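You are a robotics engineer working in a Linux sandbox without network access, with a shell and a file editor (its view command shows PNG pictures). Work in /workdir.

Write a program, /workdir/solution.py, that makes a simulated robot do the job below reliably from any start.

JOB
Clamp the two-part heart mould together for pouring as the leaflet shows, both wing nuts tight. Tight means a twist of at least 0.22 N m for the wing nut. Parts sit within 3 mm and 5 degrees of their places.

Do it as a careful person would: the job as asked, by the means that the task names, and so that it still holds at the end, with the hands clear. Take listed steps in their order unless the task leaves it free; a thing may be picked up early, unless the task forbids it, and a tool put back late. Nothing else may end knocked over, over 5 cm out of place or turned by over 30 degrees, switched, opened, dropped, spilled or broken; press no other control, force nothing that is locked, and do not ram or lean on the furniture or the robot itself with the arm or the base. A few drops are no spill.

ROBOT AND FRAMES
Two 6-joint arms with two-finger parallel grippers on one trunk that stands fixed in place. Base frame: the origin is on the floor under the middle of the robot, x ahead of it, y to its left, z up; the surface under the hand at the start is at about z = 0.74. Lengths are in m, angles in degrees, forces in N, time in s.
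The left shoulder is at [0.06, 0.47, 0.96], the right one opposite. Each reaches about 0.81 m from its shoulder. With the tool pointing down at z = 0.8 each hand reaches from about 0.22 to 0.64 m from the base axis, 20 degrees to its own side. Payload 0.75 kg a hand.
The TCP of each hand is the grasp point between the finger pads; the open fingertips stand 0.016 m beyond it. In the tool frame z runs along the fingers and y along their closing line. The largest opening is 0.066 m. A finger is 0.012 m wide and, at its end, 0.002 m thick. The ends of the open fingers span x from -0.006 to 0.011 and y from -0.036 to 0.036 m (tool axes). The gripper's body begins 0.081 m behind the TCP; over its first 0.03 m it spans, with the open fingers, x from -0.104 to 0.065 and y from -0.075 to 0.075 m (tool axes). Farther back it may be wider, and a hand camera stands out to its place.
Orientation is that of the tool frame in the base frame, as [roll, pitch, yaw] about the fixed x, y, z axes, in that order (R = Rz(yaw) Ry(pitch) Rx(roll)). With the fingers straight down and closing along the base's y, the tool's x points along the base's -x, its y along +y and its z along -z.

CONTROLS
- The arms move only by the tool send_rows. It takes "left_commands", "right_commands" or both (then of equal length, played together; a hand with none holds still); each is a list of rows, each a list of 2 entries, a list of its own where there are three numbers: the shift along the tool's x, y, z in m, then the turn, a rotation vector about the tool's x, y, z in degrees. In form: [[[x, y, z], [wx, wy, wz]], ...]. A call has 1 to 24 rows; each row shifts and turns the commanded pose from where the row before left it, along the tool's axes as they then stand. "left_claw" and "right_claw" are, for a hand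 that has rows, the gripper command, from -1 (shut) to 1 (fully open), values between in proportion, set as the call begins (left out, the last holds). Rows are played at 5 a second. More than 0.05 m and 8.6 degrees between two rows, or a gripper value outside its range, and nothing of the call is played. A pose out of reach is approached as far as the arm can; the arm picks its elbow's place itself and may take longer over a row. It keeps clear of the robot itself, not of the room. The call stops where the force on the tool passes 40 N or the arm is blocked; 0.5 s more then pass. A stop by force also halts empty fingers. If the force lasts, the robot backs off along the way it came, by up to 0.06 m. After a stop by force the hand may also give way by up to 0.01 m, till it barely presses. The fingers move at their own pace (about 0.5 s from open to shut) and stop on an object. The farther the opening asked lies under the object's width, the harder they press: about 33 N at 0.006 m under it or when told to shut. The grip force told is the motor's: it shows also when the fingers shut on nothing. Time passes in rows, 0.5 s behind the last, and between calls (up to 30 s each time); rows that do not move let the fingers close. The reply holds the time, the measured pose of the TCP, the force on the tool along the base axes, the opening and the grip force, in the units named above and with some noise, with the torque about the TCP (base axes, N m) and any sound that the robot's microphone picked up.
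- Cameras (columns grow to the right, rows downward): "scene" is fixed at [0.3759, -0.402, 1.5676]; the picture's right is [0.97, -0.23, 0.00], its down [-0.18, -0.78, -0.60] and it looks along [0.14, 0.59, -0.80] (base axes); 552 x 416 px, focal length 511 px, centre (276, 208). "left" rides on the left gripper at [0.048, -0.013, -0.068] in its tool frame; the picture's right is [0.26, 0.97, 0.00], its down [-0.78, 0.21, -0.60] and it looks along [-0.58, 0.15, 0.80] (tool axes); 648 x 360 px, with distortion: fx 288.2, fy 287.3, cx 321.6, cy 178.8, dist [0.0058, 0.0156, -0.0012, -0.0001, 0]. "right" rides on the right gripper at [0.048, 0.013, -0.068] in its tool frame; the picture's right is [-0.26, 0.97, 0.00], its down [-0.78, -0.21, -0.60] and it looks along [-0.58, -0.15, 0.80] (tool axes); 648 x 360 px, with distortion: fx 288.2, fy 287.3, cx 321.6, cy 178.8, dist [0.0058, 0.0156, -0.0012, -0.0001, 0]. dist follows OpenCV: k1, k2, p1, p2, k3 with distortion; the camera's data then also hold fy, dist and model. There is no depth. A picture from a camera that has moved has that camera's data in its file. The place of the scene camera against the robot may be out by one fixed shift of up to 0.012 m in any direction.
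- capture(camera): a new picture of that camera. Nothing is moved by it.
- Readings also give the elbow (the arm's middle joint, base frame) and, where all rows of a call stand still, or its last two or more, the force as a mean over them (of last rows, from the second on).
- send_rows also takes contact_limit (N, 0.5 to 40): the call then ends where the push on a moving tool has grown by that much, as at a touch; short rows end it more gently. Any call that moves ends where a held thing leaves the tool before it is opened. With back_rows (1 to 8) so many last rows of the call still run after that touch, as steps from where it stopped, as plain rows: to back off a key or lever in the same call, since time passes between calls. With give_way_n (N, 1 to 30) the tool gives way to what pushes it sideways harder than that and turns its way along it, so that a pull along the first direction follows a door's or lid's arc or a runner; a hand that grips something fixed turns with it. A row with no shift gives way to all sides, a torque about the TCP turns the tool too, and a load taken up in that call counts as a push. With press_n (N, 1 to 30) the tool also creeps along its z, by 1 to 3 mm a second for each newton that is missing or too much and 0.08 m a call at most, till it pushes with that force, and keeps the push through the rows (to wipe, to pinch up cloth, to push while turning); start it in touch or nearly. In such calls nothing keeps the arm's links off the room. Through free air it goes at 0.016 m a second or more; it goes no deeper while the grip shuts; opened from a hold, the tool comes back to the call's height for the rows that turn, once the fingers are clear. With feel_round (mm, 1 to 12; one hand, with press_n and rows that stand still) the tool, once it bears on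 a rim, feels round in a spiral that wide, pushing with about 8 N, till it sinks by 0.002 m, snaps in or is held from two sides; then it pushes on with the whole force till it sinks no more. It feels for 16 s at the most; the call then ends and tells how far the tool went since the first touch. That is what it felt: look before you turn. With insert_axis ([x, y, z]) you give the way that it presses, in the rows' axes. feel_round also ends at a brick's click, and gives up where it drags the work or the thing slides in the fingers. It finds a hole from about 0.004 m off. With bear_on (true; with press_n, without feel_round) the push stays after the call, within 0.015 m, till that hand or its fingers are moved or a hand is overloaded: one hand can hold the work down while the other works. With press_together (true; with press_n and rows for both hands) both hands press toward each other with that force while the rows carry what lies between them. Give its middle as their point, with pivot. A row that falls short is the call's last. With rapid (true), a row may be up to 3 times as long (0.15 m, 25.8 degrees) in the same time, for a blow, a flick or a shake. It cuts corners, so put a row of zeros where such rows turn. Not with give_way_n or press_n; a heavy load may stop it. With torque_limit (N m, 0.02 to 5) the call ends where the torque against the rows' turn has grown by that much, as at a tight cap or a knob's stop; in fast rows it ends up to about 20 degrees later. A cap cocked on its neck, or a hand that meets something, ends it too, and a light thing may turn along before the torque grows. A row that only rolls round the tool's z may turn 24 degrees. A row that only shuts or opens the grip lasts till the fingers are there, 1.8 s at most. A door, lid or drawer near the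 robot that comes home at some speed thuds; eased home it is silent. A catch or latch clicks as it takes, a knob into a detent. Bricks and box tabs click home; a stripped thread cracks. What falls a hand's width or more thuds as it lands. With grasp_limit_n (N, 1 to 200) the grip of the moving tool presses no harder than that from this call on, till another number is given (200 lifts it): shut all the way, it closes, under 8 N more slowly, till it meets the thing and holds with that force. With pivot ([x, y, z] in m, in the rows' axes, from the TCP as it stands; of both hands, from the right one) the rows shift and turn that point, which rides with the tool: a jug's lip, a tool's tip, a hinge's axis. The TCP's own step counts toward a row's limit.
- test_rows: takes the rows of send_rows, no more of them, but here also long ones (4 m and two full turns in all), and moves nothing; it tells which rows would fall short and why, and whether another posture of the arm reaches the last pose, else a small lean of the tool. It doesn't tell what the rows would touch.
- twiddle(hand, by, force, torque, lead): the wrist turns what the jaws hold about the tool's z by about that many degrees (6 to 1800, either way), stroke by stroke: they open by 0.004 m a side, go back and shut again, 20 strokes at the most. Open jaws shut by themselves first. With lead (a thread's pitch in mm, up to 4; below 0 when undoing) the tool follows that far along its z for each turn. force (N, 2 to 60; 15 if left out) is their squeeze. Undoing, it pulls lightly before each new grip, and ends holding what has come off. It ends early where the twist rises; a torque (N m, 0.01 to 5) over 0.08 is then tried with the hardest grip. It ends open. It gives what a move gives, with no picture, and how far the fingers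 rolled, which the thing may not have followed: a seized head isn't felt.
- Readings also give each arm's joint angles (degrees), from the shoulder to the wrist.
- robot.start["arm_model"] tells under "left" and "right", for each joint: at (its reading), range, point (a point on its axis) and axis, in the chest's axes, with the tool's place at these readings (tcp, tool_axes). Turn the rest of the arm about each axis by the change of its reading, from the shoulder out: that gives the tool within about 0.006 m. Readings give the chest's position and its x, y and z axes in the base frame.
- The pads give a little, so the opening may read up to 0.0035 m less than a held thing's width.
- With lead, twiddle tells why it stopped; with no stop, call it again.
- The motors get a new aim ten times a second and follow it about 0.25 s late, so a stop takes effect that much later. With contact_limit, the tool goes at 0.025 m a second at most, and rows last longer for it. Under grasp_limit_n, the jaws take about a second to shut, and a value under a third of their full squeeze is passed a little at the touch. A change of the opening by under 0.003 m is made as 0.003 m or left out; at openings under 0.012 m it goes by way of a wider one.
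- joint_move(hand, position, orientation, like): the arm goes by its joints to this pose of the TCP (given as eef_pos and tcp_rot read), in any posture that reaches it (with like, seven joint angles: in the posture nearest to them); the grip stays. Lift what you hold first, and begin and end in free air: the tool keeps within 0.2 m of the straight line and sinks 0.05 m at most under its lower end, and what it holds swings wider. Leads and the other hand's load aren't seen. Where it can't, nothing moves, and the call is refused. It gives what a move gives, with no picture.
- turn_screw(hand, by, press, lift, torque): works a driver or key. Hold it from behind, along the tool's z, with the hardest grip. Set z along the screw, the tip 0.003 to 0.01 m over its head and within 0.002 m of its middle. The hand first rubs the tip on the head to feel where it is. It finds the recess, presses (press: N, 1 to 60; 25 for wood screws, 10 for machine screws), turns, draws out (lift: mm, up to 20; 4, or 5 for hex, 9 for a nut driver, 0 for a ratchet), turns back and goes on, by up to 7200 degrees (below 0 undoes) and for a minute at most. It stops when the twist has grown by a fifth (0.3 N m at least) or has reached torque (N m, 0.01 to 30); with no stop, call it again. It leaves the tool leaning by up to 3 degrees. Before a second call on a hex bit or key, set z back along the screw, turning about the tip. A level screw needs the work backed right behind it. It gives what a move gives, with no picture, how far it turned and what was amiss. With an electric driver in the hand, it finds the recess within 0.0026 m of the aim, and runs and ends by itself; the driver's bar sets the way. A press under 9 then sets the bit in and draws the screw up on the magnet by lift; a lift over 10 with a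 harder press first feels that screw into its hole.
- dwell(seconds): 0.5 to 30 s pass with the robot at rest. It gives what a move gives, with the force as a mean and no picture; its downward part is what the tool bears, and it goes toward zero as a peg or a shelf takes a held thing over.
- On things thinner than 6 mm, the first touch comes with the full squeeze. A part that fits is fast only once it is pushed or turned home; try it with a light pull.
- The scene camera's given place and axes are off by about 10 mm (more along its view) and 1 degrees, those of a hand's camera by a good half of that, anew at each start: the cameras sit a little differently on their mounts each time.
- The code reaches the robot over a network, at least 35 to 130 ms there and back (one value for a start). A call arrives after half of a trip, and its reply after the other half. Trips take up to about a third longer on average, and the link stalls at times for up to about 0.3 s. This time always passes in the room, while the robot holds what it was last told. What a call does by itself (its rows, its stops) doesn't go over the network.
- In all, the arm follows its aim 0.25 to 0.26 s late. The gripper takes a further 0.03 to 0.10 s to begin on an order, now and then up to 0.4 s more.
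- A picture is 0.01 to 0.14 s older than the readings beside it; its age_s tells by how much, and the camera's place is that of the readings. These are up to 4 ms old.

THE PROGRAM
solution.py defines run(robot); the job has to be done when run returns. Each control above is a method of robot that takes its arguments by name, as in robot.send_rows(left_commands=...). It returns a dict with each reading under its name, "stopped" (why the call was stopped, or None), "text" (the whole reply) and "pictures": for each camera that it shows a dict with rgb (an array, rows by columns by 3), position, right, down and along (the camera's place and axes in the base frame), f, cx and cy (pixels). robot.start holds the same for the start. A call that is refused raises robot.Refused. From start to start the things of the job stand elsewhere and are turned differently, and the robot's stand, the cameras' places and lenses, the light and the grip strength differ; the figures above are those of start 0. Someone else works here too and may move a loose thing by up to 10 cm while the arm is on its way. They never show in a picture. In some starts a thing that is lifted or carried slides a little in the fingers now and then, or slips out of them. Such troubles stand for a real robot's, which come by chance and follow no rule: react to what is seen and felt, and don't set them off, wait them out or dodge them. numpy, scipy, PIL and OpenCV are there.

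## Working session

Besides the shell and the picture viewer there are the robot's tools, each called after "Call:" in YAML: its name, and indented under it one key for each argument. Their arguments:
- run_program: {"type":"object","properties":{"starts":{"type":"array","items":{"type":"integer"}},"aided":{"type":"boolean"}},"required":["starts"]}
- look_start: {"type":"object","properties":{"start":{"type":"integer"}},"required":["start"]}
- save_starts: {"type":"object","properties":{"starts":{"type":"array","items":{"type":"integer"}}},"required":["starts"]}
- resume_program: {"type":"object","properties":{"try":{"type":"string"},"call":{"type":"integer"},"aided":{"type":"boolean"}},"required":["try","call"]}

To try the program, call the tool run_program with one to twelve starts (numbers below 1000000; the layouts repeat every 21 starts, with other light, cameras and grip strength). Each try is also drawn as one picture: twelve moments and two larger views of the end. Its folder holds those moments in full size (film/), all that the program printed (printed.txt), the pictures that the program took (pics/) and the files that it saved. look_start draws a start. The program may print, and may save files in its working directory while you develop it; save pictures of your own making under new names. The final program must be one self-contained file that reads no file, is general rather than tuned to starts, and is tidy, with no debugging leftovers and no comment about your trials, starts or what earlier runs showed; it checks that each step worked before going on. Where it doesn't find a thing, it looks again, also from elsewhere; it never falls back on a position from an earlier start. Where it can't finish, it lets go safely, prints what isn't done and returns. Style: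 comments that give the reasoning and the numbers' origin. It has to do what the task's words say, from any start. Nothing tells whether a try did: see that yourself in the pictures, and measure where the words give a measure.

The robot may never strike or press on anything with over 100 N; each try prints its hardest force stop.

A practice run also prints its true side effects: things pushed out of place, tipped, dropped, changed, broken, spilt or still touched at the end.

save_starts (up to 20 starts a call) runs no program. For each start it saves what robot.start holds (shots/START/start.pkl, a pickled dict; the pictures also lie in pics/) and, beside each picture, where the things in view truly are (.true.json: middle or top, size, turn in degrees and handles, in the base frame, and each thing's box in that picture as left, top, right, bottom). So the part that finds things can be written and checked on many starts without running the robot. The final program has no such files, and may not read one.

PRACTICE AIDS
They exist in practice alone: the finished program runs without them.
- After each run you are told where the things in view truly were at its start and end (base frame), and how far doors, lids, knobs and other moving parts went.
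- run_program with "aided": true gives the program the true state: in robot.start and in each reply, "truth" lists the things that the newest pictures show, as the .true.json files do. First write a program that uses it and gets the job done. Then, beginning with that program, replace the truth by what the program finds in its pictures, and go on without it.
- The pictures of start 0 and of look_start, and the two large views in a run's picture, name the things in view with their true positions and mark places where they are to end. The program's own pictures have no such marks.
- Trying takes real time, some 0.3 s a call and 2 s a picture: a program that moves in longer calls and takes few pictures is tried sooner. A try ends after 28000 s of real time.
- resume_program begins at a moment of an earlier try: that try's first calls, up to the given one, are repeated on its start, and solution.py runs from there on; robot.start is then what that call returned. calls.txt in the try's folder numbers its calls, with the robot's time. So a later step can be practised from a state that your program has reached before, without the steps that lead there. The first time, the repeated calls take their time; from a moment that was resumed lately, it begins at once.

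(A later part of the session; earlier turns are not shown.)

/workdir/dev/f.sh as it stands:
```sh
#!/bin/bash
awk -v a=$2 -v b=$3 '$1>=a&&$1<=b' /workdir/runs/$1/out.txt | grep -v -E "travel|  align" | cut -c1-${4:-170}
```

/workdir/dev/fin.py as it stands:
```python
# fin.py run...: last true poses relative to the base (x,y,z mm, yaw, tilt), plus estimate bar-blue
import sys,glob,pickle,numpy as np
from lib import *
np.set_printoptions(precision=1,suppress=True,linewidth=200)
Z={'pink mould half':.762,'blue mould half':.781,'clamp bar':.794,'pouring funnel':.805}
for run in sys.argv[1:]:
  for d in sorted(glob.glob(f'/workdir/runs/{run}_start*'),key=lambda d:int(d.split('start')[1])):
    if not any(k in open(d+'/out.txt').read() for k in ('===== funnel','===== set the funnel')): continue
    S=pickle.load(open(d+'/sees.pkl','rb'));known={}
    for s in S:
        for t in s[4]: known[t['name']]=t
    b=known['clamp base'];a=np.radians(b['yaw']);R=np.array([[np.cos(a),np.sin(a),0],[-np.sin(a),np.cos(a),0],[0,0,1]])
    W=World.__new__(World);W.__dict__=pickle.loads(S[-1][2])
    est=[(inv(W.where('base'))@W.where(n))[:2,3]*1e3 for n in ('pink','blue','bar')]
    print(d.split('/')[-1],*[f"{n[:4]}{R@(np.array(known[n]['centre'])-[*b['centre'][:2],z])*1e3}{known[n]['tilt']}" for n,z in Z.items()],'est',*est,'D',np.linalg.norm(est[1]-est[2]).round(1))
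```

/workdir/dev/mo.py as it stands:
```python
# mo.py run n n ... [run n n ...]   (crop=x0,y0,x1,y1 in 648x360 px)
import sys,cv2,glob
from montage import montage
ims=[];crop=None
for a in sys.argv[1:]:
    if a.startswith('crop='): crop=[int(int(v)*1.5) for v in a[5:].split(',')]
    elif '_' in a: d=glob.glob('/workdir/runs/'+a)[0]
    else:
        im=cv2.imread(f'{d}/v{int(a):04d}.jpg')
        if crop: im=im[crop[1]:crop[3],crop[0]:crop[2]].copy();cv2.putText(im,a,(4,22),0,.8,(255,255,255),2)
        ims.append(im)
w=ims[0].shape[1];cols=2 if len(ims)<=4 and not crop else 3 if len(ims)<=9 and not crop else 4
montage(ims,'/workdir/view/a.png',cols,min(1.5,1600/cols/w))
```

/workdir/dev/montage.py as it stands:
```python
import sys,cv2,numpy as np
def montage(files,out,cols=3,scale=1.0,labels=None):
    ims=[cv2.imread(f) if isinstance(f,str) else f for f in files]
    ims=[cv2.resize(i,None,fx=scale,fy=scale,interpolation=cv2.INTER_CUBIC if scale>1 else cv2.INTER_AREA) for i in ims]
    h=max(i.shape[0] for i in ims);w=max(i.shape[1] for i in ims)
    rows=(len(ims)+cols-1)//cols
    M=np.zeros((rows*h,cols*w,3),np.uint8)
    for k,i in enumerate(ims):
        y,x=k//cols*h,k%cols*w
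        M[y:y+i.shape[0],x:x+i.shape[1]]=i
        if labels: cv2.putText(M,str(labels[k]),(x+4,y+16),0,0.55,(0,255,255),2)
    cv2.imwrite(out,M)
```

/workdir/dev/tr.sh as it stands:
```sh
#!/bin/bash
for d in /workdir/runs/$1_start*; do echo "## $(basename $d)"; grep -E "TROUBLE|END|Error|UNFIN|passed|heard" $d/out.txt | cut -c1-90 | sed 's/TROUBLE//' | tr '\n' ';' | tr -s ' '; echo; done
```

Call:
run_program:
  starts: [63,64,65,66,68,69,71,73,74,76,79,83]
  aided: true

```text
start 63: the program ran to its end; ended at 1111 s after 1042 calls; force stops 0; side effects: none; picture: runs/042_start63/film.png
truly, at the start (base frame, m): clamp base middle [0.487, 0.135, 0.774], turned -87.0 degrees; pink mould half middle [0.378, 0.087, 0.75], turned 82.0 degrees; core pin middle [0.553, -0.101, 0.765], turned -107.0 degrees; core pin middle [0.541, -0.139, 0.765], turned -107.0 degrees; blue mould half middle [0.559, 0.323, 0.749], turned 8.0 degrees; clamp bar middle [0.589, 0.068, 0.756], turned -93.0 degrees; pouring funnel middle [0.425, -0.075, 0.765], turned 125.0 degrees; wing nut middle [0.352, -0.027, 0.748], turned -154.0 degrees; wing nut middle [0.645, -0.175, 0.748], turned 172.0 degrees; clamp bar rest middle [0.589, 0.068, 0.746], turned -93.0 degrees; parts block middle [0.54, -0.144, 0.75], turned -107.0 degrees; cottage ridge beam middle [0.514, 0.511, 0.746], turned -90.0 degrees; heart mould leaflet middle [0.817, 0.108, 0.873], turned -85.0 degrees
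truly, at the end (base frame, m): clamp base middle [0.487, 0.135, 0.774], turned -88.0 degrees; pink mould half middle [0.487, 0.134, 0.762], turned 92.0 degrees; blue mould half middle [0.486, 0.133, 0.781], turned -87.0 degrees; clamp bar middle [0.486, 0.135, 0.794], turned -88.0 degrees; pouring funnel middle [0.486, 0.133, 0.805], turned 119.0 degrees; wing nut middle [0.49, 0.057, 0.808], turned 62.0 degrees; wing nut middle [0.484, 0.212, 0.808], turned 12.0 degrees; cottage ridge beam middle [0.514, 0.511, 0.746], turned -90.0 degrees; cottage roof slab middle [0.514, 0.583, 0.754], turned 90.0 degrees; cottage roof slab middle [0.514, 0.663, 0.754], turned -90.0 degrees

start 64: the program ran to its end; ended at 858 s after 733 calls; force stops 0; side effects: none; picture: runs/042_start64/film.png
truly, at the start (base frame, m): clamp base middle [0.341, 0.02, 0.774], turned 141.0 degrees; pink mould half middle [0.339, 0.224, 0.75], turned 92.0 degrees; core pin middle [0.559, -0.171, 0.765], turned -126.0 degrees; core pin middle [0.536, -0.204, 0.765], turned -126.0 degrees; blue mould half middle [0.567, 0.227, 0.749], turned -99.0 degrees; clamp bar middle [0.617, -0.018, 0.756], turned -66.0 degrees; pouring funnel middle [0.512, -0.371, 0.765], turned 27.0 degrees; wing nut middle [0.522, 0.123, 0.748], turned 12.0 degrees; wing nut middle [0.298, -0.332, 0.748], turned 161.0 degrees; parts block middle [0.533, -0.208, 0.75], turned -126.0 degrees; clamp bar rest middle [0.617, -0.018, 0.746], turned -66.0 degrees; cottage ridge beam middle [0.514, 0.36, 0.746], turned -90.0 degrees
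truly, at the end (base frame, m): clamp base middle [0.341, 0.02, 0.774], turned 140.0 degrees; pink mould half middle [0.341, 0.02, 0.762], turned 141.0 degrees; blue mould half middle [0.342, 0.019, 0.781], turned -39.0 degrees; clamp bar middle [0.341, 0.021, 0.794], turned 140.0 degrees; pouring funnel middle [0.342, 0.02, 0.805], turned -158.0 degrees; wing nut middle [0.281, 0.07, 0.808], turned -170.0 degrees; wing nut middle [0.401, -0.03, 0.808], turned 147.0 degrees; cottage roof slab middle [0.514, 0.433, 0.754], turned 90.0 degrees; cottage ridge beam middle [0.514, 0.36, 0.746], turned -90.0 degrees; cottage roof slab middle [0.514, 0.512, 0.754], turned -90.0 degrees; cottage base middle [0.519, 0.647, 0.752], turned -90.0 degrees; parts block middle [0.534, -0.207, 0.75], turned -126.0 degrees

start 65: the program ran to its end; ended at 913 s after 812 calls; force stops 0; side effects: none; picture: runs/042_start65/film.png
truly, at the start (base frame, m): clamp base middle [0.436, -0.011, 0.774], turned 83.0 degrees; pink mould half middle [0.456, 0.248, 0.75], turned 79.0 degrees; core pin middle [0.579, -0.12, 0.765], turned -91.0 degrees; core pin middle [0.578, -0.16, 0.765], turned -91.0 degrees; blue mould half middle [0.608, 0.273, 0.749], turned 77.0 degrees; clamp bar middle [0.577, 0.028, 0.756], turned -116.0 degrees; pouring funnel middle [0.441, -0.223, 0.765], turned 131.0 degrees; wing nut middle [0.503, -0.336, 0.748], turned 156.0 degrees; wing nut middle [0.284, -0.036, 0.748], turned -170.0 degrees; parts block middle [0.578, -0.165, 0.75], turned -91.0 degrees; clamp bar rest middle [0.577, 0.028, 0.746], turned -116.0 degrees
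truly, at the end (base frame, m): clamp base middle [0.436, -0.011, 0.774], turned 82.0 degrees; pink mould half middle [0.437, -0.011, 0.762], turned -98.0 degrees; blue mould half middle [0.436, -0.011, 0.781], turned 83.0 degrees; clamp bar middle [0.436, -0.011, 0.794], turned -98.0 degrees; pouring funnel middle [0.436, -0.011, 0.805], turned 14.0 degrees; wing nut middle [0.446, 0.066, 0.808], turned -1.0 degrees; wing nut middle [0.425, -0.089, 0.808], turned 93.0 degrees; cottage ridge beam middle [0.514, 0.41, 0.746], turned -90.0 degrees; cottage roof slab middle [0.514, 0.483, 0.754], turned 90.0 degrees; cottage roof slab middle [0.514, 0.562, 0.754], turned -90.0 degrees

start 66: the program ran to its end; ended at 948 s after 879 calls; force stops 0; side effects: none; picture: runs/042_start66/film.png
truly, at the start (base frame, m): clamp base middle [0.517, -0.01, 0.774], turned -98.0 degrees; pink mould half middle [0.461, 0.203, 0.75], turned -45.0 degrees; core pin middle [0.528, -0.202, 0.765], turned -100.0 degrees; core pin middle [0.521, -0.242, 0.765], turned -100.0 degrees; blue mould half middle [0.631, 0.205, 0.749], turned -57.0 degrees; clamp bar middle [0.639, -0.15, 0.756], turned -99.0 degrees; pouring funnel middle [0.409, -0.296, 0.765], turned -106.0 degrees; wing nut middle [0.347, -0.038, 0.748], turned -55.0 degrees; wing nut middle [0.349, -0.163, 0.748], turned 63.0 degrees; cottage ridge beam middle [0.514, 0.311, 0.746], turned -90.0 degrees; parts block middle [0.52, -0.247, 0.75], turned -100.0 degrees; cottage roof slab middle [0.514, 0.383, 0.754], turned 90.0 degrees; cottage roof heart middle [0.649, 0.323, 0.764], turned -90.0 degrees
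truly, at the end (base frame, m): clamp base middle [0.522, -0.014, 0.774], turned -102.0 degrees; pink mould half middle [0.522, -0.014, 0.762], turned -102.0 degrees; blue mould half middle [0.524, -0.012, 0.781], turned 78.0 degrees; clamp bar middle [0.522, -0.013, 0.794], turned -102.0 degrees; pouring funnel middle [0.523, -0.013, 0.805], turned 143.0 degrees; wing nut middle [0.538, 0.063, 0.808], turned 67.0 degrees; wing nut middle [0.506, -0.09, 0.808], turned 151.0 degrees; cottage roof slab middle [0.514, 0.463, 0.754], turned -90.0 degrees; cottage roof slab middle [0.514, 0.383, 0.754], turned 90.0 degrees; cottage ridge beam middle [0.514, 0.311, 0.746], turned -90.0 degrees; cottage base middle [0.519, 0.598, 0.752], turned -90.0 degrees; parts block middle [0.52, -0.246, 0.75], turned -99.0 degrees

start 68: the program ran to its end; ended at 898 s after 780 calls; force stops 0; side effects: none; picture: runs/042_start68/film.png
truly, at the start (base frame, m): clamp base middle [0.404, 0.005, 0.774], turned 32.0 degrees; pink mould half middle [0.317, 0.217, 0.75], turned 80.0 degrees; core pin middle [0.554, -0.183, 0.765], turned -102.0 degrees; blue mould half middle [0.446, 0.295, 0.749], turned 67.0 degrees; clamp bar middle [0.594, 0.045, 0.756], turned -93.0 degrees; pouring funnel middle [0.289, -0.246, 0.765], turned 37.0 degrees; wing nut middle [0.635, -0.105, 0.748], turned 95.0 degrees; wing nut middle [0.57, -0.324, 0.748], turned 21.0 degrees; parts block middle [0.553, -0.188, 0.75], turned -102.0 degrees; clamp bar rest middle [0.594, 0.045, 0.746], turned -93.0 degrees
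truly, at the end (base frame, m): clamp base middle [0.405, 0.004, 0.774], turned 31.0 degrees; pink mould half middle [0.405, 0.005, 0.762], turned -149.0 degrees; blue mould half middle [0.406, 0.005, 0.781], turned -149.0 degrees; clamp bar middle [0.405, 0.005, 0.794], turned -149.0 degrees; pouring funnel middle [0.406, 0.005, 0.805], turned -115.0 degrees; wing nut middle [0.338, -0.036, 0.808], turned 111.0 degrees; wing nut middle [0.472, 0.044, 0.808], turned 122.0 degrees; cottage ridge beam middle [0.514, 0.41, 0.746], turned -90.0 degrees

start 69: the program ran to its end; ended at 847 s after 688 calls; force stops 0; side effects: none; picture: runs/042_start69/film.png
truly, at the start (base frame, m): clamp base middle [0.408, -0.009, 0.774], turned -117.0 degrees; pink mould half middle [0.388, 0.301, 0.75], turned 177.0 degrees; core pin middle [0.572, -0.135, 0.765], turned -91.0 degrees; core pin middle [0.572, -0.175, 0.765], turned -91.0 degrees; blue mould half middle [0.528, 0.208, 0.749], turned 13.0 degrees; clamp bar middle [0.585, 0.039, 0.756], turned -60.0 degrees; pouring funnel middle [0.651, -0.238, 0.765], turned -10.0 degrees; wing nut middle [0.466, -0.212, 0.748], turned 143.0 degrees; wing nut middle [0.441, -0.268, 0.748], turned 30.0 degrees; clamp bar rest middle [0.585, 0.039, 0.746], turned -60.0 degrees; parts block middle [0.572, -0.18, 0.75], turned -91.0 degrees
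truly, at the end (base frame, m): clamp base middle [0.408, -0.008, 0.774], turned -117.0 degrees; pink mould half middle [0.408, -0.009, 0.762], turned -117.0 degrees; blue mould half middle [0.409, -0.008, 0.781], turned -117.0 degrees; clamp bar middle [0.408, -0.007, 0.794], turned -117.0 degrees; pouring funnel middle [0.409, -0.008, 0.805], turned 22.0 degrees; wing nut middle [0.372, -0.077, 0.808], turned -117.0 degrees; wing nut middle [0.443, 0.061, 0.808], turned 171.0 degrees; cottage roof heart middle [0.649, 0.423, 0.764], turned -90.0 degrees

start 71: the program ran to its end; ended at 815 s after 722 calls; force stops 0; side effects: none; picture: runs/042_start71/film.png
truly, at the start (base frame, m): clamp base middle [0.426, -0.04, 0.774], turned 153.0 degrees; pink mould half middle [0.415, 0.114, 0.75], turned 166.0 degrees; core pin middle [0.579, -0.137, 0.765], turned -90.0 degrees; core pin middle [0.579, -0.177, 0.765], turned -90.0 degrees; blue mould half middle [0.578, 0.226, 0.749], turned 20.0 degrees; clamp bar middle [0.601, 0.068, 0.756], turned -94.0 degrees; pouring funnel middle [0.329, -0.248, 0.765], turned 82.0 degrees; wing nut middle [0.507, -0.243, 0.748], turned 73.0 degrees; wing nut middle [0.656, -0.195, 0.748], turned -44.0 degrees; parts block middle [0.579, -0.182, 0.75], turned -90.0 degrees; clamp bar rest middle [0.601, 0.068, 0.746], turned -94.0 degrees
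truly, at the end (base frame, m): clamp base middle [0.426, -0.04, 0.774], turned 154.0 degrees; pink mould half middle [0.426, -0.04, 0.762], turned 154.0 degrees; blue mould half middle [0.427, -0.041, 0.781], turned -27.0 degrees; clamp bar middle [0.426, -0.04, 0.794], turned -26.0 degrees; wing nut middle [0.496, -0.074, 0.808], turned 70.0 degrees; cottage ridge beam middle [0.514, 0.41, 0.746], turned -90.0 degrees; cottage roof slab middle [0.514, 0.483, 0.754], turned 90.0 degrees; cottage roof slab middle [0.514, 0.562, 0.754], turned -90.0 degrees

start 73: the program ran to its end; ended at 839 s after 696 calls; force stops 0; side effects: none; picture: runs/042_start73/film.png
truly, at the start (base frame, m): clamp base middle [0.335, 0.02, 0.774], turned 94.0 degrees; pink mould half middle [0.392, 0.24, 0.75], turned 77.0 degrees; core pin middle [0.563, -0.148, 0.765], turned -86.0 degrees; core pin middle [0.566, -0.188, 0.765], turned -86.0 degrees; blue mould half middle [0.561, 0.213, 0.749], turned -141.0 degrees; clamp bar middle [0.541, 0.026, 0.756], turned -116.0 degrees; pouring funnel middle [0.665, -0.174, 0.765], turned -120.0 degrees; wing nut middle [0.463, -0.233, 0.748], turned 49.0 degrees; wing nut middle [0.376, -0.15, 0.748], turned 73.0 degrees; parts block middle [0.566, -0.193, 0.75], turned -86.0 degrees; clamp bar rest middle [0.541, 0.026, 0.746], turned -116.0 degrees
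truly, at the end (base frame, m): clamp base middle [0.335, 0.021, 0.774], turned 93.0 degrees; pink mould half middle [0.335, 0.021, 0.762], turned 94.0 degrees; blue mould half middle [0.335, 0.021, 0.781], turned 93.0 degrees; clamp bar middle [0.335, 0.022, 0.794], turned -86.0 degrees; pouring funnel middle [0.336, 0.022, 0.805], turned -101.0 degrees; wing nut middle [0.33, 0.099, 0.808], turned -45.0 degrees; wing nut middle [0.339, -0.057, 0.808], turned 74.0 degrees; cottage ridge beam middle [0.514, 0.41, 0.746], turned -90.0 degrees; cottage roof slab middle [0.514, 0.483, 0.754], turned 90.0 degrees

start 74: the program ran to its end; ended at 1006 s after 909 calls; force stops 0; side effects: none; picture: runs/042_start74/film.png
truly, at the start (base frame, m): clamp base middle [0.355, -0.049, 0.774], turned -2.0 degrees; pink mould half middle [0.386, 0.21, 0.75], turned -65.0 degrees; core pin middle [0.555, -0.235, 0.765], turned -108.0 degrees; core pin middle [0.542, -0.273, 0.765], turned -108.0 degrees; blue mould half middle [0.582, 0.161, 0.749], turned -79.0 degrees; clamp bar middle [0.64, -0.089, 0.756], turned -60.0 degrees; pouring funnel middle [0.519, -0.097, 0.765], turned 137.0 degrees; wing nut middle [0.451, -0.277, 0.748], turned -62.0 degrees; wing nut middle [0.68, -0.271, 0.748], turned 127.0 degrees; parts block middle [0.54, -0.277, 0.75], turned -108.0 degrees; cottage ridge beam middle [0.514, 0.31, 0.746], turned -90.0 degrees; clamp bar rest middle [0.64, -0.089, 0.746], turned -60.0 degrees
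truly, at the end (base frame, m): clamp base middle [0.354, -0.049, 0.774], turned -3.0 degrees; pink mould half middle [0.355, -0.049, 0.762], turned 177.0 degrees; blue mould half middle [0.356, -0.048, 0.781], turned -3.0 degrees; clamp bar middle [0.355, -0.049, 0.794], turned -3.0 degrees; cottage roof slab middle [0.514, 0.462, 0.754], turned -90.0 degrees; cottage roof slab middle [0.514, 0.383, 0.754], turned 90.0 degrees; cottage ridge beam middle [0.514, 0.31, 0.746], turned -90.0 degrees; parts block middle [0.54, -0.277, 0.75], turned -108.0 degrees; cottage base middle [0.519, 0.597, 0.752], turned -90.0 degrees

start 76: the program ran to its end; ended at 943 s after 1029 calls; force stops 0; side effects: none; picture: runs/042_start76/film.png
truly, at the start (base frame, m): clamp base middle [0.514, 0.022, 0.774], turned -102.0 degrees; pink mould half middle [0.45, 0.191, 0.75], turned 10.0 degrees; core pin middle [0.529, -0.233, 0.765], turned -87.0 degrees; core pin middle [0.531, -0.273, 0.765], turned -87.0 degrees; blue mould half middle [0.596, 0.22, 0.749], turned 99.0 degrees; clamp bar middle [0.647, -0.066, 0.756], turned -75.0 degrees; pouring funnel middle [0.365, -0.132, 0.765], turned 170.0 degrees; wing nut middle [0.599, -0.305, 0.748], turned -99.0 degrees; wing nut middle [0.451, -0.209, 0.748], turned 173.0 degrees; parts block middle [0.531, -0.278, 0.75], turned -87.0 degrees; cottage ridge beam middle [0.514, 0.36, 0.746], turned -90.0 degrees
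truly, at the end (base frame, m): clamp base middle [0.511, 0.024, 0.774], turned -101.0 degrees; pink mould half middle [0.51, 0.024, 0.762], turned -101.0 degrees; blue mould half middle [0.507, 0.023, 0.781], turned 80.0 degrees; clamp bar middle [0.647, -0.066, 0.756], turned -75.0 degrees; pouring funnel middle [0.365, -0.132, 0.765], turned 170.0 degrees; wing nut middle [0.599, -0.305, 0.748], turned -99.0 degrees; wing nut middle [0.451, -0.209, 0.748], turned 173.0 degrees; cottage roof slab middle [0.514, 0.433, 0.754], turned 90.0 degrees; cottage ridge beam middle [0.514, 0.36, 0.746], turned -90.0 degrees; cottage roof slab middle [0.514, 0.512, 0.754], turned -90.0 degrees; parts block middle [0.531, -0.276, 0.75], turned -87.0 degrees; cottage base middle [0.519, 0.647, 0.752], turned -90.0 degrees
UNFINISHED can't find pin 1

start 79: the program ran to its end; ended at 984 s after 851 calls; force stops 0; side effects: none; picture: runs/042_start79/film.png
truly, at the start (base frame, m): clamp base middle [0.431, -0.055, 0.774], turned 174.0 degrees; pink mould half middle [0.325, 0.265, 0.75], turned -2.0 degrees; core pin middle [0.532, -0.174, 0.765], turned -89.0 degrees; core pin middle [0.533, -0.214, 0.765], turned -89.0 degrees; blue mould half middle [0.558, 0.266, 0.749], turned -139.0 degrees; clamp bar middle [0.624, 0.011, 0.756], turned -79.0 degrees; pouring funnel middle [0.559, -0.353, 0.765], turned 66.0 degrees; wing nut middle [0.627, -0.181, 0.748], turned 127.0 degrees; wing nut middle [0.726, -0.24, 0.748], turned -56.0 degrees; parts block middle [0.533, -0.219, 0.75], turned -89.0 degrees; clamp bar rest middle [0.624, 0.011, 0.746], turned -79.0 degrees; cottage ridge beam middle [0.514, 0.36, 0.746], turned -90.0 degrees
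truly, at the end (base frame, m): clamp base middle [0.431, -0.056, 0.774], turned 174.0 degrees; pink mould half middle [0.431, -0.055, 0.762], turned 174.0 degrees; blue mould half middle [0.431, -0.055, 0.781], turned -6.0 degrees; clamp bar middle [0.43, -0.056, 0.794], turned 174.0 degrees; pouring funnel middle [0.431, -0.055, 0.805], turned -119.0 degrees; wing nut middle [0.508, -0.064, 0.808], turned 22.0 degrees; wing nut middle [0.353, -0.047, 0.808], turned 122.0 degrees; cottage roof slab middle [0.514, 0.433, 0.754], turned 90.0 degrees; cottage ridge beam middle [0.514, 0.36, 0.746], turned -90.0 degrees; parts block middle [0.534, -0.218, 0.75], turned -90.0 degrees

start 83: the program ran to its end; ended at 882 s after 768 calls; force stops 0; side effects: none; picture: runs/042_start83/film.png
truly, at the start (base frame, m): clamp base middle [0.418, 0.067, 0.774], turned 60.0 degrees; pink mould half middle [0.418, 0.302, 0.75], turned -68.0 degrees; blue mould half middle [0.579, 0.308, 0.749], turned 138.0 degrees; clamp bar middle [0.595, 0.101, 0.756], turned -108.0 degrees; pouring funnel middle [0.744, -0.299, 0.765], turned -36.0 degrees; wing nut middle [0.547, -0.263, 0.748], turned -151.0 degrees; wing nut middle [0.41, -0.088, 0.748], turned -124.0 degrees; clamp bar rest middle [0.595, 0.101, 0.746], turned -108.0 degrees; cottage ridge beam middle [0.514, 0.411, 0.746], turned -90.0 degrees
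truly, at the end (base frame, m): clamp base middle [0.417, 0.067, 0.774], turned 59.0 degrees; pink mould half middle [0.417, 0.067, 0.762], turned -121.0 degrees; blue mould half middle [0.417, 0.067, 0.781], turned 59.0 degrees; clamp bar middle [0.416, 0.067, 0.794], turned 60.0 degrees; pouring funnel middle [0.416, 0.067, 0.805], turned 36.0 degrees; wing nut middle [0.456, 0.135, 0.808], turned 109.0 degrees; wing nut middle [0.377, 0.0, 0.808], turned 141.0 degrees; cottage ridge beam middle [0.514, 0.411, 0.746], turned -90.0 degrees; cottage roof slab middle [0.514, 0.483, 0.754], turned 90.0 degrees; cottage roof slab middle [0.514, 0.563, 0.754], turned -90.0 degrees
```

```bash
cd /workdir/dev; ./tr.sh 042; OMP_NUM_THREADS=1 python3 fin.py 042
```

```text
## 042_start63
 183 pin 1 does not go in;1041 END t=1111.4 real=2501;
## 042_start64
 36 pink slipped out; 733 END t=857.8 real=2021;
## 042_start65
 364 nut 1 does not show; 812 END t=912.9 real=2280;
## 042_start66
 876 END t=948.4 real=2186;
## 042_start68
 779 END t=898.0 real=2145;
## 042_start69
 687 END t=846.6 real=2074;
## 042_start71
 617 funnel does not show; 722 END t=814.7 real=2069;
## 042_start73
 158 blue does not show; 696 END t=839.2 real=2006;
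## 042_start74
 305 blue does not go in; 909 END t=1005.5 real=2283;
## 042_start76
 193 pink does not go in; 236 joint_move was refused: it found no way there; nothing moved; 394 pink does not go in; 681 blue does not go in; 865 pin 1 is out of reach;1015 UNFINISHED can't find pin 1;1016 END t=942.7 real=1962;
## 042_start79
 300 bar slipped out; 851 END t=983.7 real=2285;
## 042_start83
 29 pink does not show; 41 pink is not where it was; 767 END t=881.6 real=2105;
042_start63 pink[ 1. -0.  0.]0 blue[ 2.  -1.1  0. ]0 clam[-0. -1.  0.]0 pour[ 2.  -1.1  0. ]0 est [-0.8  0.3] [-2.5  1.1] [0.5 0.7] D 3.0
042_start64 pink[0. 0. 0.]0 blue[-1.4  0.1  0. ]0 clam[ 0.6 -0.8  0. ]0 pour[-0.8 -0.6  0. ]0 est [0.1 0.1] [-1.   0.9] [ 0.9 -0.4] D 2.3
042_start65 pink[ 0.1 -1.   0. ]0 blue[0. 0. 0.]0 clam[0. 0. 0.]0 pour[0. 0. 0.]0 est [-0.6 -0.6] [-0.9 -0.1] [ 0.7 -0.4] D 1.6
042_start66 pink[0. 0. 0.]0 blue[-2.4  1.5  0. ]0 clam[-1.  -0.2  0. ]0 pour[-1.2  0.8  0. ]2 est [-0.2 -0.4] [ 1.7 -2. ] [ 0.8 -0.3] D 1.9
042_start68 pink[0.5 0.9 0. ]0 blue[1.4 0.3 0. ]0 clam[0.5 0.9 0. ]0 pour[1.4 0.3 0. ]0 est [-0.3  0.7] [ 0.6 -0.7] [0.5 0.6] D 1.3
042_start69 pink[0.9 0.5 0. ]0 blue[-0.5  0.9  0. ]0 clam[-0.9 -0.5  0. ]0 pour[-0.5  0.9  0. ]0 est [-0.7 -0.6] [ 0.7 -1.6] [ 0.7 -0. ] D 1.5
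042_start71 pink[0. 0. 0.]0 blue[-1.3  0.5  0. ]0 clam[0. 0. 0.]0 pour[-1.3  0.5  0. ]0 est [-0.8  0.6] [-1.1  2.7] [-0.3 -0.3] D 3.1
042_start73 pink[0. 0. 0.]0 blue[0. 0. 0.]0 clam[ 1.  -0.1  0. ]0 pour[ 0.9 -1.1  0. ]0 est [-0.1 -0.2] [ 0.2 -0.5] [ 0.8 -0.1] D 0.7
042_start74 pink[1.  0.1 0. ]0 blue[1.9 1.1 0. ]0 clam[1.  0.1 0. ]0 pour[1.9 1.1 0. ]0 est [-0.2 -0.3] [1.3 1.5] [-0.1 -0. ] D 2.1
042_start79 pink[ 0.1 -1.   0. ]0 blue[ 0.1 -1.   0. ]0 clam[1.  0.1 0. ]180 pour[ 0.1 -1.   0. ]0 est [-0.5 -0.5] [-0.6 -0.8] [0.  0.1] D 1.1
042_start83 pink[0. 0. 0.]0 blue[0. 0. 0.]0 clam[-0.5  0.9  0. ]0 pour[-0.5  0.9  0. ]0 est [-0.4 -0.6] [-0.2 -1.1] [0.1 0.7] D 1.9
```

```bash
cd /workdir/dev; grep -E "=====|TROUBLE|STOP|route|dest|left |placed|width|found|shoved|REFUSED" /workdir/runs/042_start76/out.txt | cut -c1-130 | sed -n '10,90p'
```

```text
   7   found nut 2 0.96 [ 0.61 -0.3   0.75]
  36   found pin 2 0.68 [ 0.53 -0.27  0.75]
  36 route pink left 9.3 False [11.  0. 22.] 30.0
  51 width 0.0534
  55 destination [0.51 0.03 0.75] True
  56 REFUSED it found no way there; nothing moved [-45.73  27.23 104.94  41.04  39.69  92.33] {'hand': 'left', 'position': [0.5172
  57 REFUSED it found no way there; nothing moved [-40.07  43.2   66.85   4.95  61.07  -8.8 ] {'hand': 'left', 'position': [0.5172
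  93 left 6.3 proud 10.3
 127 left 6.0 proud 10.7
 157 left 8.6 proud 8.1
 191 left 8.5 proud 9.2
 193 TROUBLE pink does not go in
 195 destination [0.38 0.09 0.74] False
 196 REFUSED it found no way there; nothing moved [ -37.02   61.59   30.02  -22.97   80.76 -114.06] {'hand': 'left', 'position': [
 196 REFUSED it found no way there; nothing moved [ -37.02   61.59   30.02  -22.97   80.76 -114.06] {'hand': 'left', 'position': [
 214 route pink right 7.0 False [11.  0. 22.] 30.0
 229 width 0.0534
 233 destination [0.51 0.03 0.75] True
 233 REFUSED it found no way there; nothing moved [  65.87   51.21   65.58  -23.81   36.69 -142.7 ] {'hand': 'right', 'position': 
 233 REFUSED it found no way there; nothing moved [  65.87   51.21   65.58  -23.81   36.69 -142.7 ] {'hand': 'right', 'position': 
 235 REFUSED it found no way there; nothing moved [54.47 53.95 49.97 -3.93 51.34 -1.76] {'hand': 'right', 'position': [0.511696549
 236 REFUSED it found no way there; nothing moved [48.92 55.22 42.36  5.82 58.46 68.78] {'hand': 'right', 'position': [0.511696549
 236 TROUBLE joint_move was refused: it found no way there; nothing moved
 238 destination [0.38 0.09 0.74] False
 238 REFUSED it found no way there; nothing moved [48.86 54.59 37.83  5.66 63.54 69.61] {'hand': 'right', 'position': [0.364173627
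 238 REFUSED it found no way there; nothing moved [48.86 54.59 37.83  5.66 63.54 69.61] {'hand': 'right', 'position': [0.435383507
 253 route pink left 8.8 False [11.  0. 22.] 30.0
 268 width 0.0534
 272 destination [0.51 0.03 0.75] True
 272 REFUSED it found no way there; nothing moved [-62.27  45.56  76.82  30.34  70.12  63.96] {'hand': 'left', 'position': [0.5165
 273 REFUSED it found no way there; nothing moved [-48.31  52.15  53.53  -0.49  75.96 -22.78] {'hand': 'left', 'position': [0.5165
 309 left 5.5 proud 9.0
 340 left 5.4 proud 9.9
 374 left 6.1 proud 17.1
 392 left 2.0 proud 6.1
 394 TROUBLE pink does not go in
 396 destination [0.33 0.18 0.74] False
 411 route pink left 8.4 False [11.  0. 22.] 30.0
 426 width 0.0534
 430 destination [0.51 0.03 0.75] True
 450 left 3.1 proud 3.3
 456 placed? pink True [-0.36 -0.31  0.27  0.19 -0.03 -0.07]
 456 ===== set the first pin t=422.3 real=740
 456 route pin 1 right 3.5 False [ 2. -0. 40.] 25.0
 469 width 0.0045
 474 destination [ 0.51 -0.    0.76] True
 495 left -0.9 proud -0.8
 501 placed? pin 1 True [-0.05 -0.01 -0.04 -0.04 -0.04 -0.01]
 501 ===== set the second pin t=463.4 real=833
 501 route pin 2 right 8.3 False [ 4. -0. 39.] 35.0
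 514 width 0.0045
 519 destination [0.52 0.06 0.76] True
 538 left 0.5 proud 0.0
 544 placed? pin 2 True [ 0.07  0.03  0.04 -0.    0.12 -0.  ]
 544 ===== lay the blue half on t=502.6 real=949
 544 route blue left 8.9 False [-4.  0. 24.] 25.0
 559 width 0.0534
 563 destination [0.51 0.03 0.77] True
 593 left 11.9 proud 11.8
 621 left 12.0 proud 12.4
 654 left 11.8 proud 11.9
 679 left 2.7 proud 4.4
 681 TROUBLE blue does not go in
 683 destination [0.38 0.18 0.74] False
 700 route blue left 7.8 False [11.  0. 21.] 30.0
 715 width 0.0531
 719 destination [0.51 0.03 0.77] True
 719 REFUSED it found no way there; nothing moved [-49.59  48.32  70.79  12.59  89.18  27.67] {'hand': 'left', 'position': [0.5194
 757 left 9.0 proud 11.3
 791 left 12.4 proud 13.4
 820 left 12.1 proud 12.1
 859 left 1.4 proud 1.7
 865 placed? blue False [-0.92  4.94  1.33  3.66  0.33  0.13]
 865 route pin 1 left inf False [ 3.  0. 40.] 0.0
 865 TROUBLE pin 1 is out of reach
```

```bash
cd /workdir/dev; ./f.sh 042_start76 40 128 190; python3 mo.py 042_start76 40 55 62 93
```

```text
  40   see l base:0.80/170[-0.5  4.2  0.1  0.6  0.3] pink:0.98/45[-0.8  5.1 -0.   0.4  0.1]
  43   see l pink:0.98/143[-1.4  4.7  0.1  0.4  0.1]
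  46   see l pink:0.97/150[-1.4  4.6  0.1  0.4  0.1]
  47   advance [(0.0, -0.2, 0.2)]
  50   advance [(-5.3, -1.5, 8.4), (-2.4, -0.5, 3.3), (-0.6, -0.4, -0.4)]
  51 width 0.0534
  55   upset pink
  55   see l base!:0.67/15 pink^:0.95/102[-1.4  4.5 -0.1  0.6  0.2]
  55 destination [0.51 0.03 0.75] True
  56 REFUSED it found no way there; nothing moved [-45.73  27.23 104.94  41.04  39.69  92.33] {'hand': 'left', 'position': [0.5172408811078463, 0.03429869024847443, 0.9319556158627187], 'lik
  57 REFUSED it found no way there; nothing moved [-40.07  43.2   66.85   4.95  61.07  -8.8 ] {'hand': 'left', 'position': [0.5172408811078463, 0.03429869024847443, 0.9319556158627187], 'lik
  62   see l pink^:0.96/102[-0.9  5.7  1.7  0.5  0.6]
  66   advance [(0.2, -1.1, 55.9), (0.3, -1.0, 36.3), (-0.1, -1.0, 17.0), (0.0, -1.7, 0.3)]
  68   see l base:0.97/16[-1.4  4.2 -0.   0.7  0.2] pink^:0.89/101[-0.7  5.3  1.5 -0.2 -0.9]
  69   advance [(0.7, -0.9, 1.5)]
  73   advance [(0.9, -1.0, 12.0)]
  74   feel [-0.41  0.37] [-0.61 -1.09  8.84] 1.5
  75   feel [ 0.07 -0.77] [ 1.37 -1.35  8.38] 1.0
  76   feel [0.58 0.76] [ 0.67 -0.7   8.25] 1.8
  77   feel [-1.08 -0.19] [-1.18 -0.49  8.61] 1.8
  78   feel [ 1.04 -0.66] [ 1.94 -2.    8.24] 1.2
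  79   feel [-0.35  1.3 ] [ 0.9  -1.66  8.  ] 3.1
  80   feel [-0.67 -1.29] [-1.18 -1.75  8.47] 2.9
  81   feel [1.46 0.53] [ 0.87 -1.97  7.4 ] 3.5
  82   advance [(0.7, -0.8, 11.1)]
  83   feel [-1.53  0.63] [-1.01 -1.99  8.27] 3.5
  84   feel [ 0.74 -1.58] [ 2.02 -3.56  7.98] 3.0
  85   feel [0.55 1.74] [ 0.13 -0.81  6.34] 3.5
  86   advance [(0.5, -0.5, 9.8)]
  87   feel [-1.65 -0.96] [-3.01 -1.15  7.49] 2.7
  88   feel [ 1.94 -0.42] [ 0.92 -3.08  6.32] 3.5
  89   advance [(-0.7, -1.5, 9.8)]
  90   feel [-1.18  1.68] [-1.26 -3.96  6.33] 3.5
  93   upset pink
  93   see l base:0.92/33[ 0.6  3.3  0.  -0.3  0.2] pink^:0.87/118[0.1 4.9 1.4 0.1 0.4]
  93 left 6.3 proud 10.3
  96   advance [(-1.5, -2.7, -0.4)]
  98   see l base!:0.49/15 pink^:0.95/117[ 0.1  5.3  1.7 -0.   0.3]
 100   advance [(-0.9, -1.8, 2.7), (-0.8, -1.4, 0.6)]
 106   advance [(0.7, -1.1, 10.3), (0.8, -1.2, 10.2)]
 107   feel [-0.41  0.37] [ 0.41 -1.3   6.92] 2.1
 108   feel [ 0.07 -0.77] [ 0.37 -1.18  6.9 ] 2.4
 109   feel [0.58 0.76] [0.02 0.28 7.04] 2.7
 110   feel [-1.08 -0.19] [-0.1   0.35  7.48] 3.4
 111   feel [ 1.04 -0.66] [-0.45 -7.24  8.26] 1.4
 112   feel [-0.35  1.3 ] [ 0.05 -3.04  5.92] 3.5
 113   advance [(0.5, 0.7, 9.8)]
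 114   feel [-0.67 -1.29] [-0.38 -2.12  6.61] 3.5
 115   feel [1.46 0.53] [ 1.11 -2.74  6.92] 3.5
 116   feel [-1.53  0.63] [-0.9  -1.53  7.21] 3.5
 117   feel [ 0.74 -1.58] [ 0.56 -1.54  5.49] 3.5
 118   advance [(1.1, -1.0, 9.0)]
 119   feel [0.55 1.74] [-0.3  -0.26  5.42] 3.5
 120   feel [-1.65 -0.96] [-2.11 -0.39  7.2 ] 3.4
 121   feel [ 1.94 -0.42] [ 1.57 -4.32  8.62] 3.5
 122   feel [-1.18  1.68] [-0.96  2.38  6.22] 3.2
 124   advance [(0.9, -1.0, 9.0), (0.1, -0.7, 9.5)]
 127   upset pink
 127   see l base!:0.00/10 pink^:0.90/126[-0.5  4.9  1.4  0.6  0.5]
 127 left 6.0 proud 10.7
```

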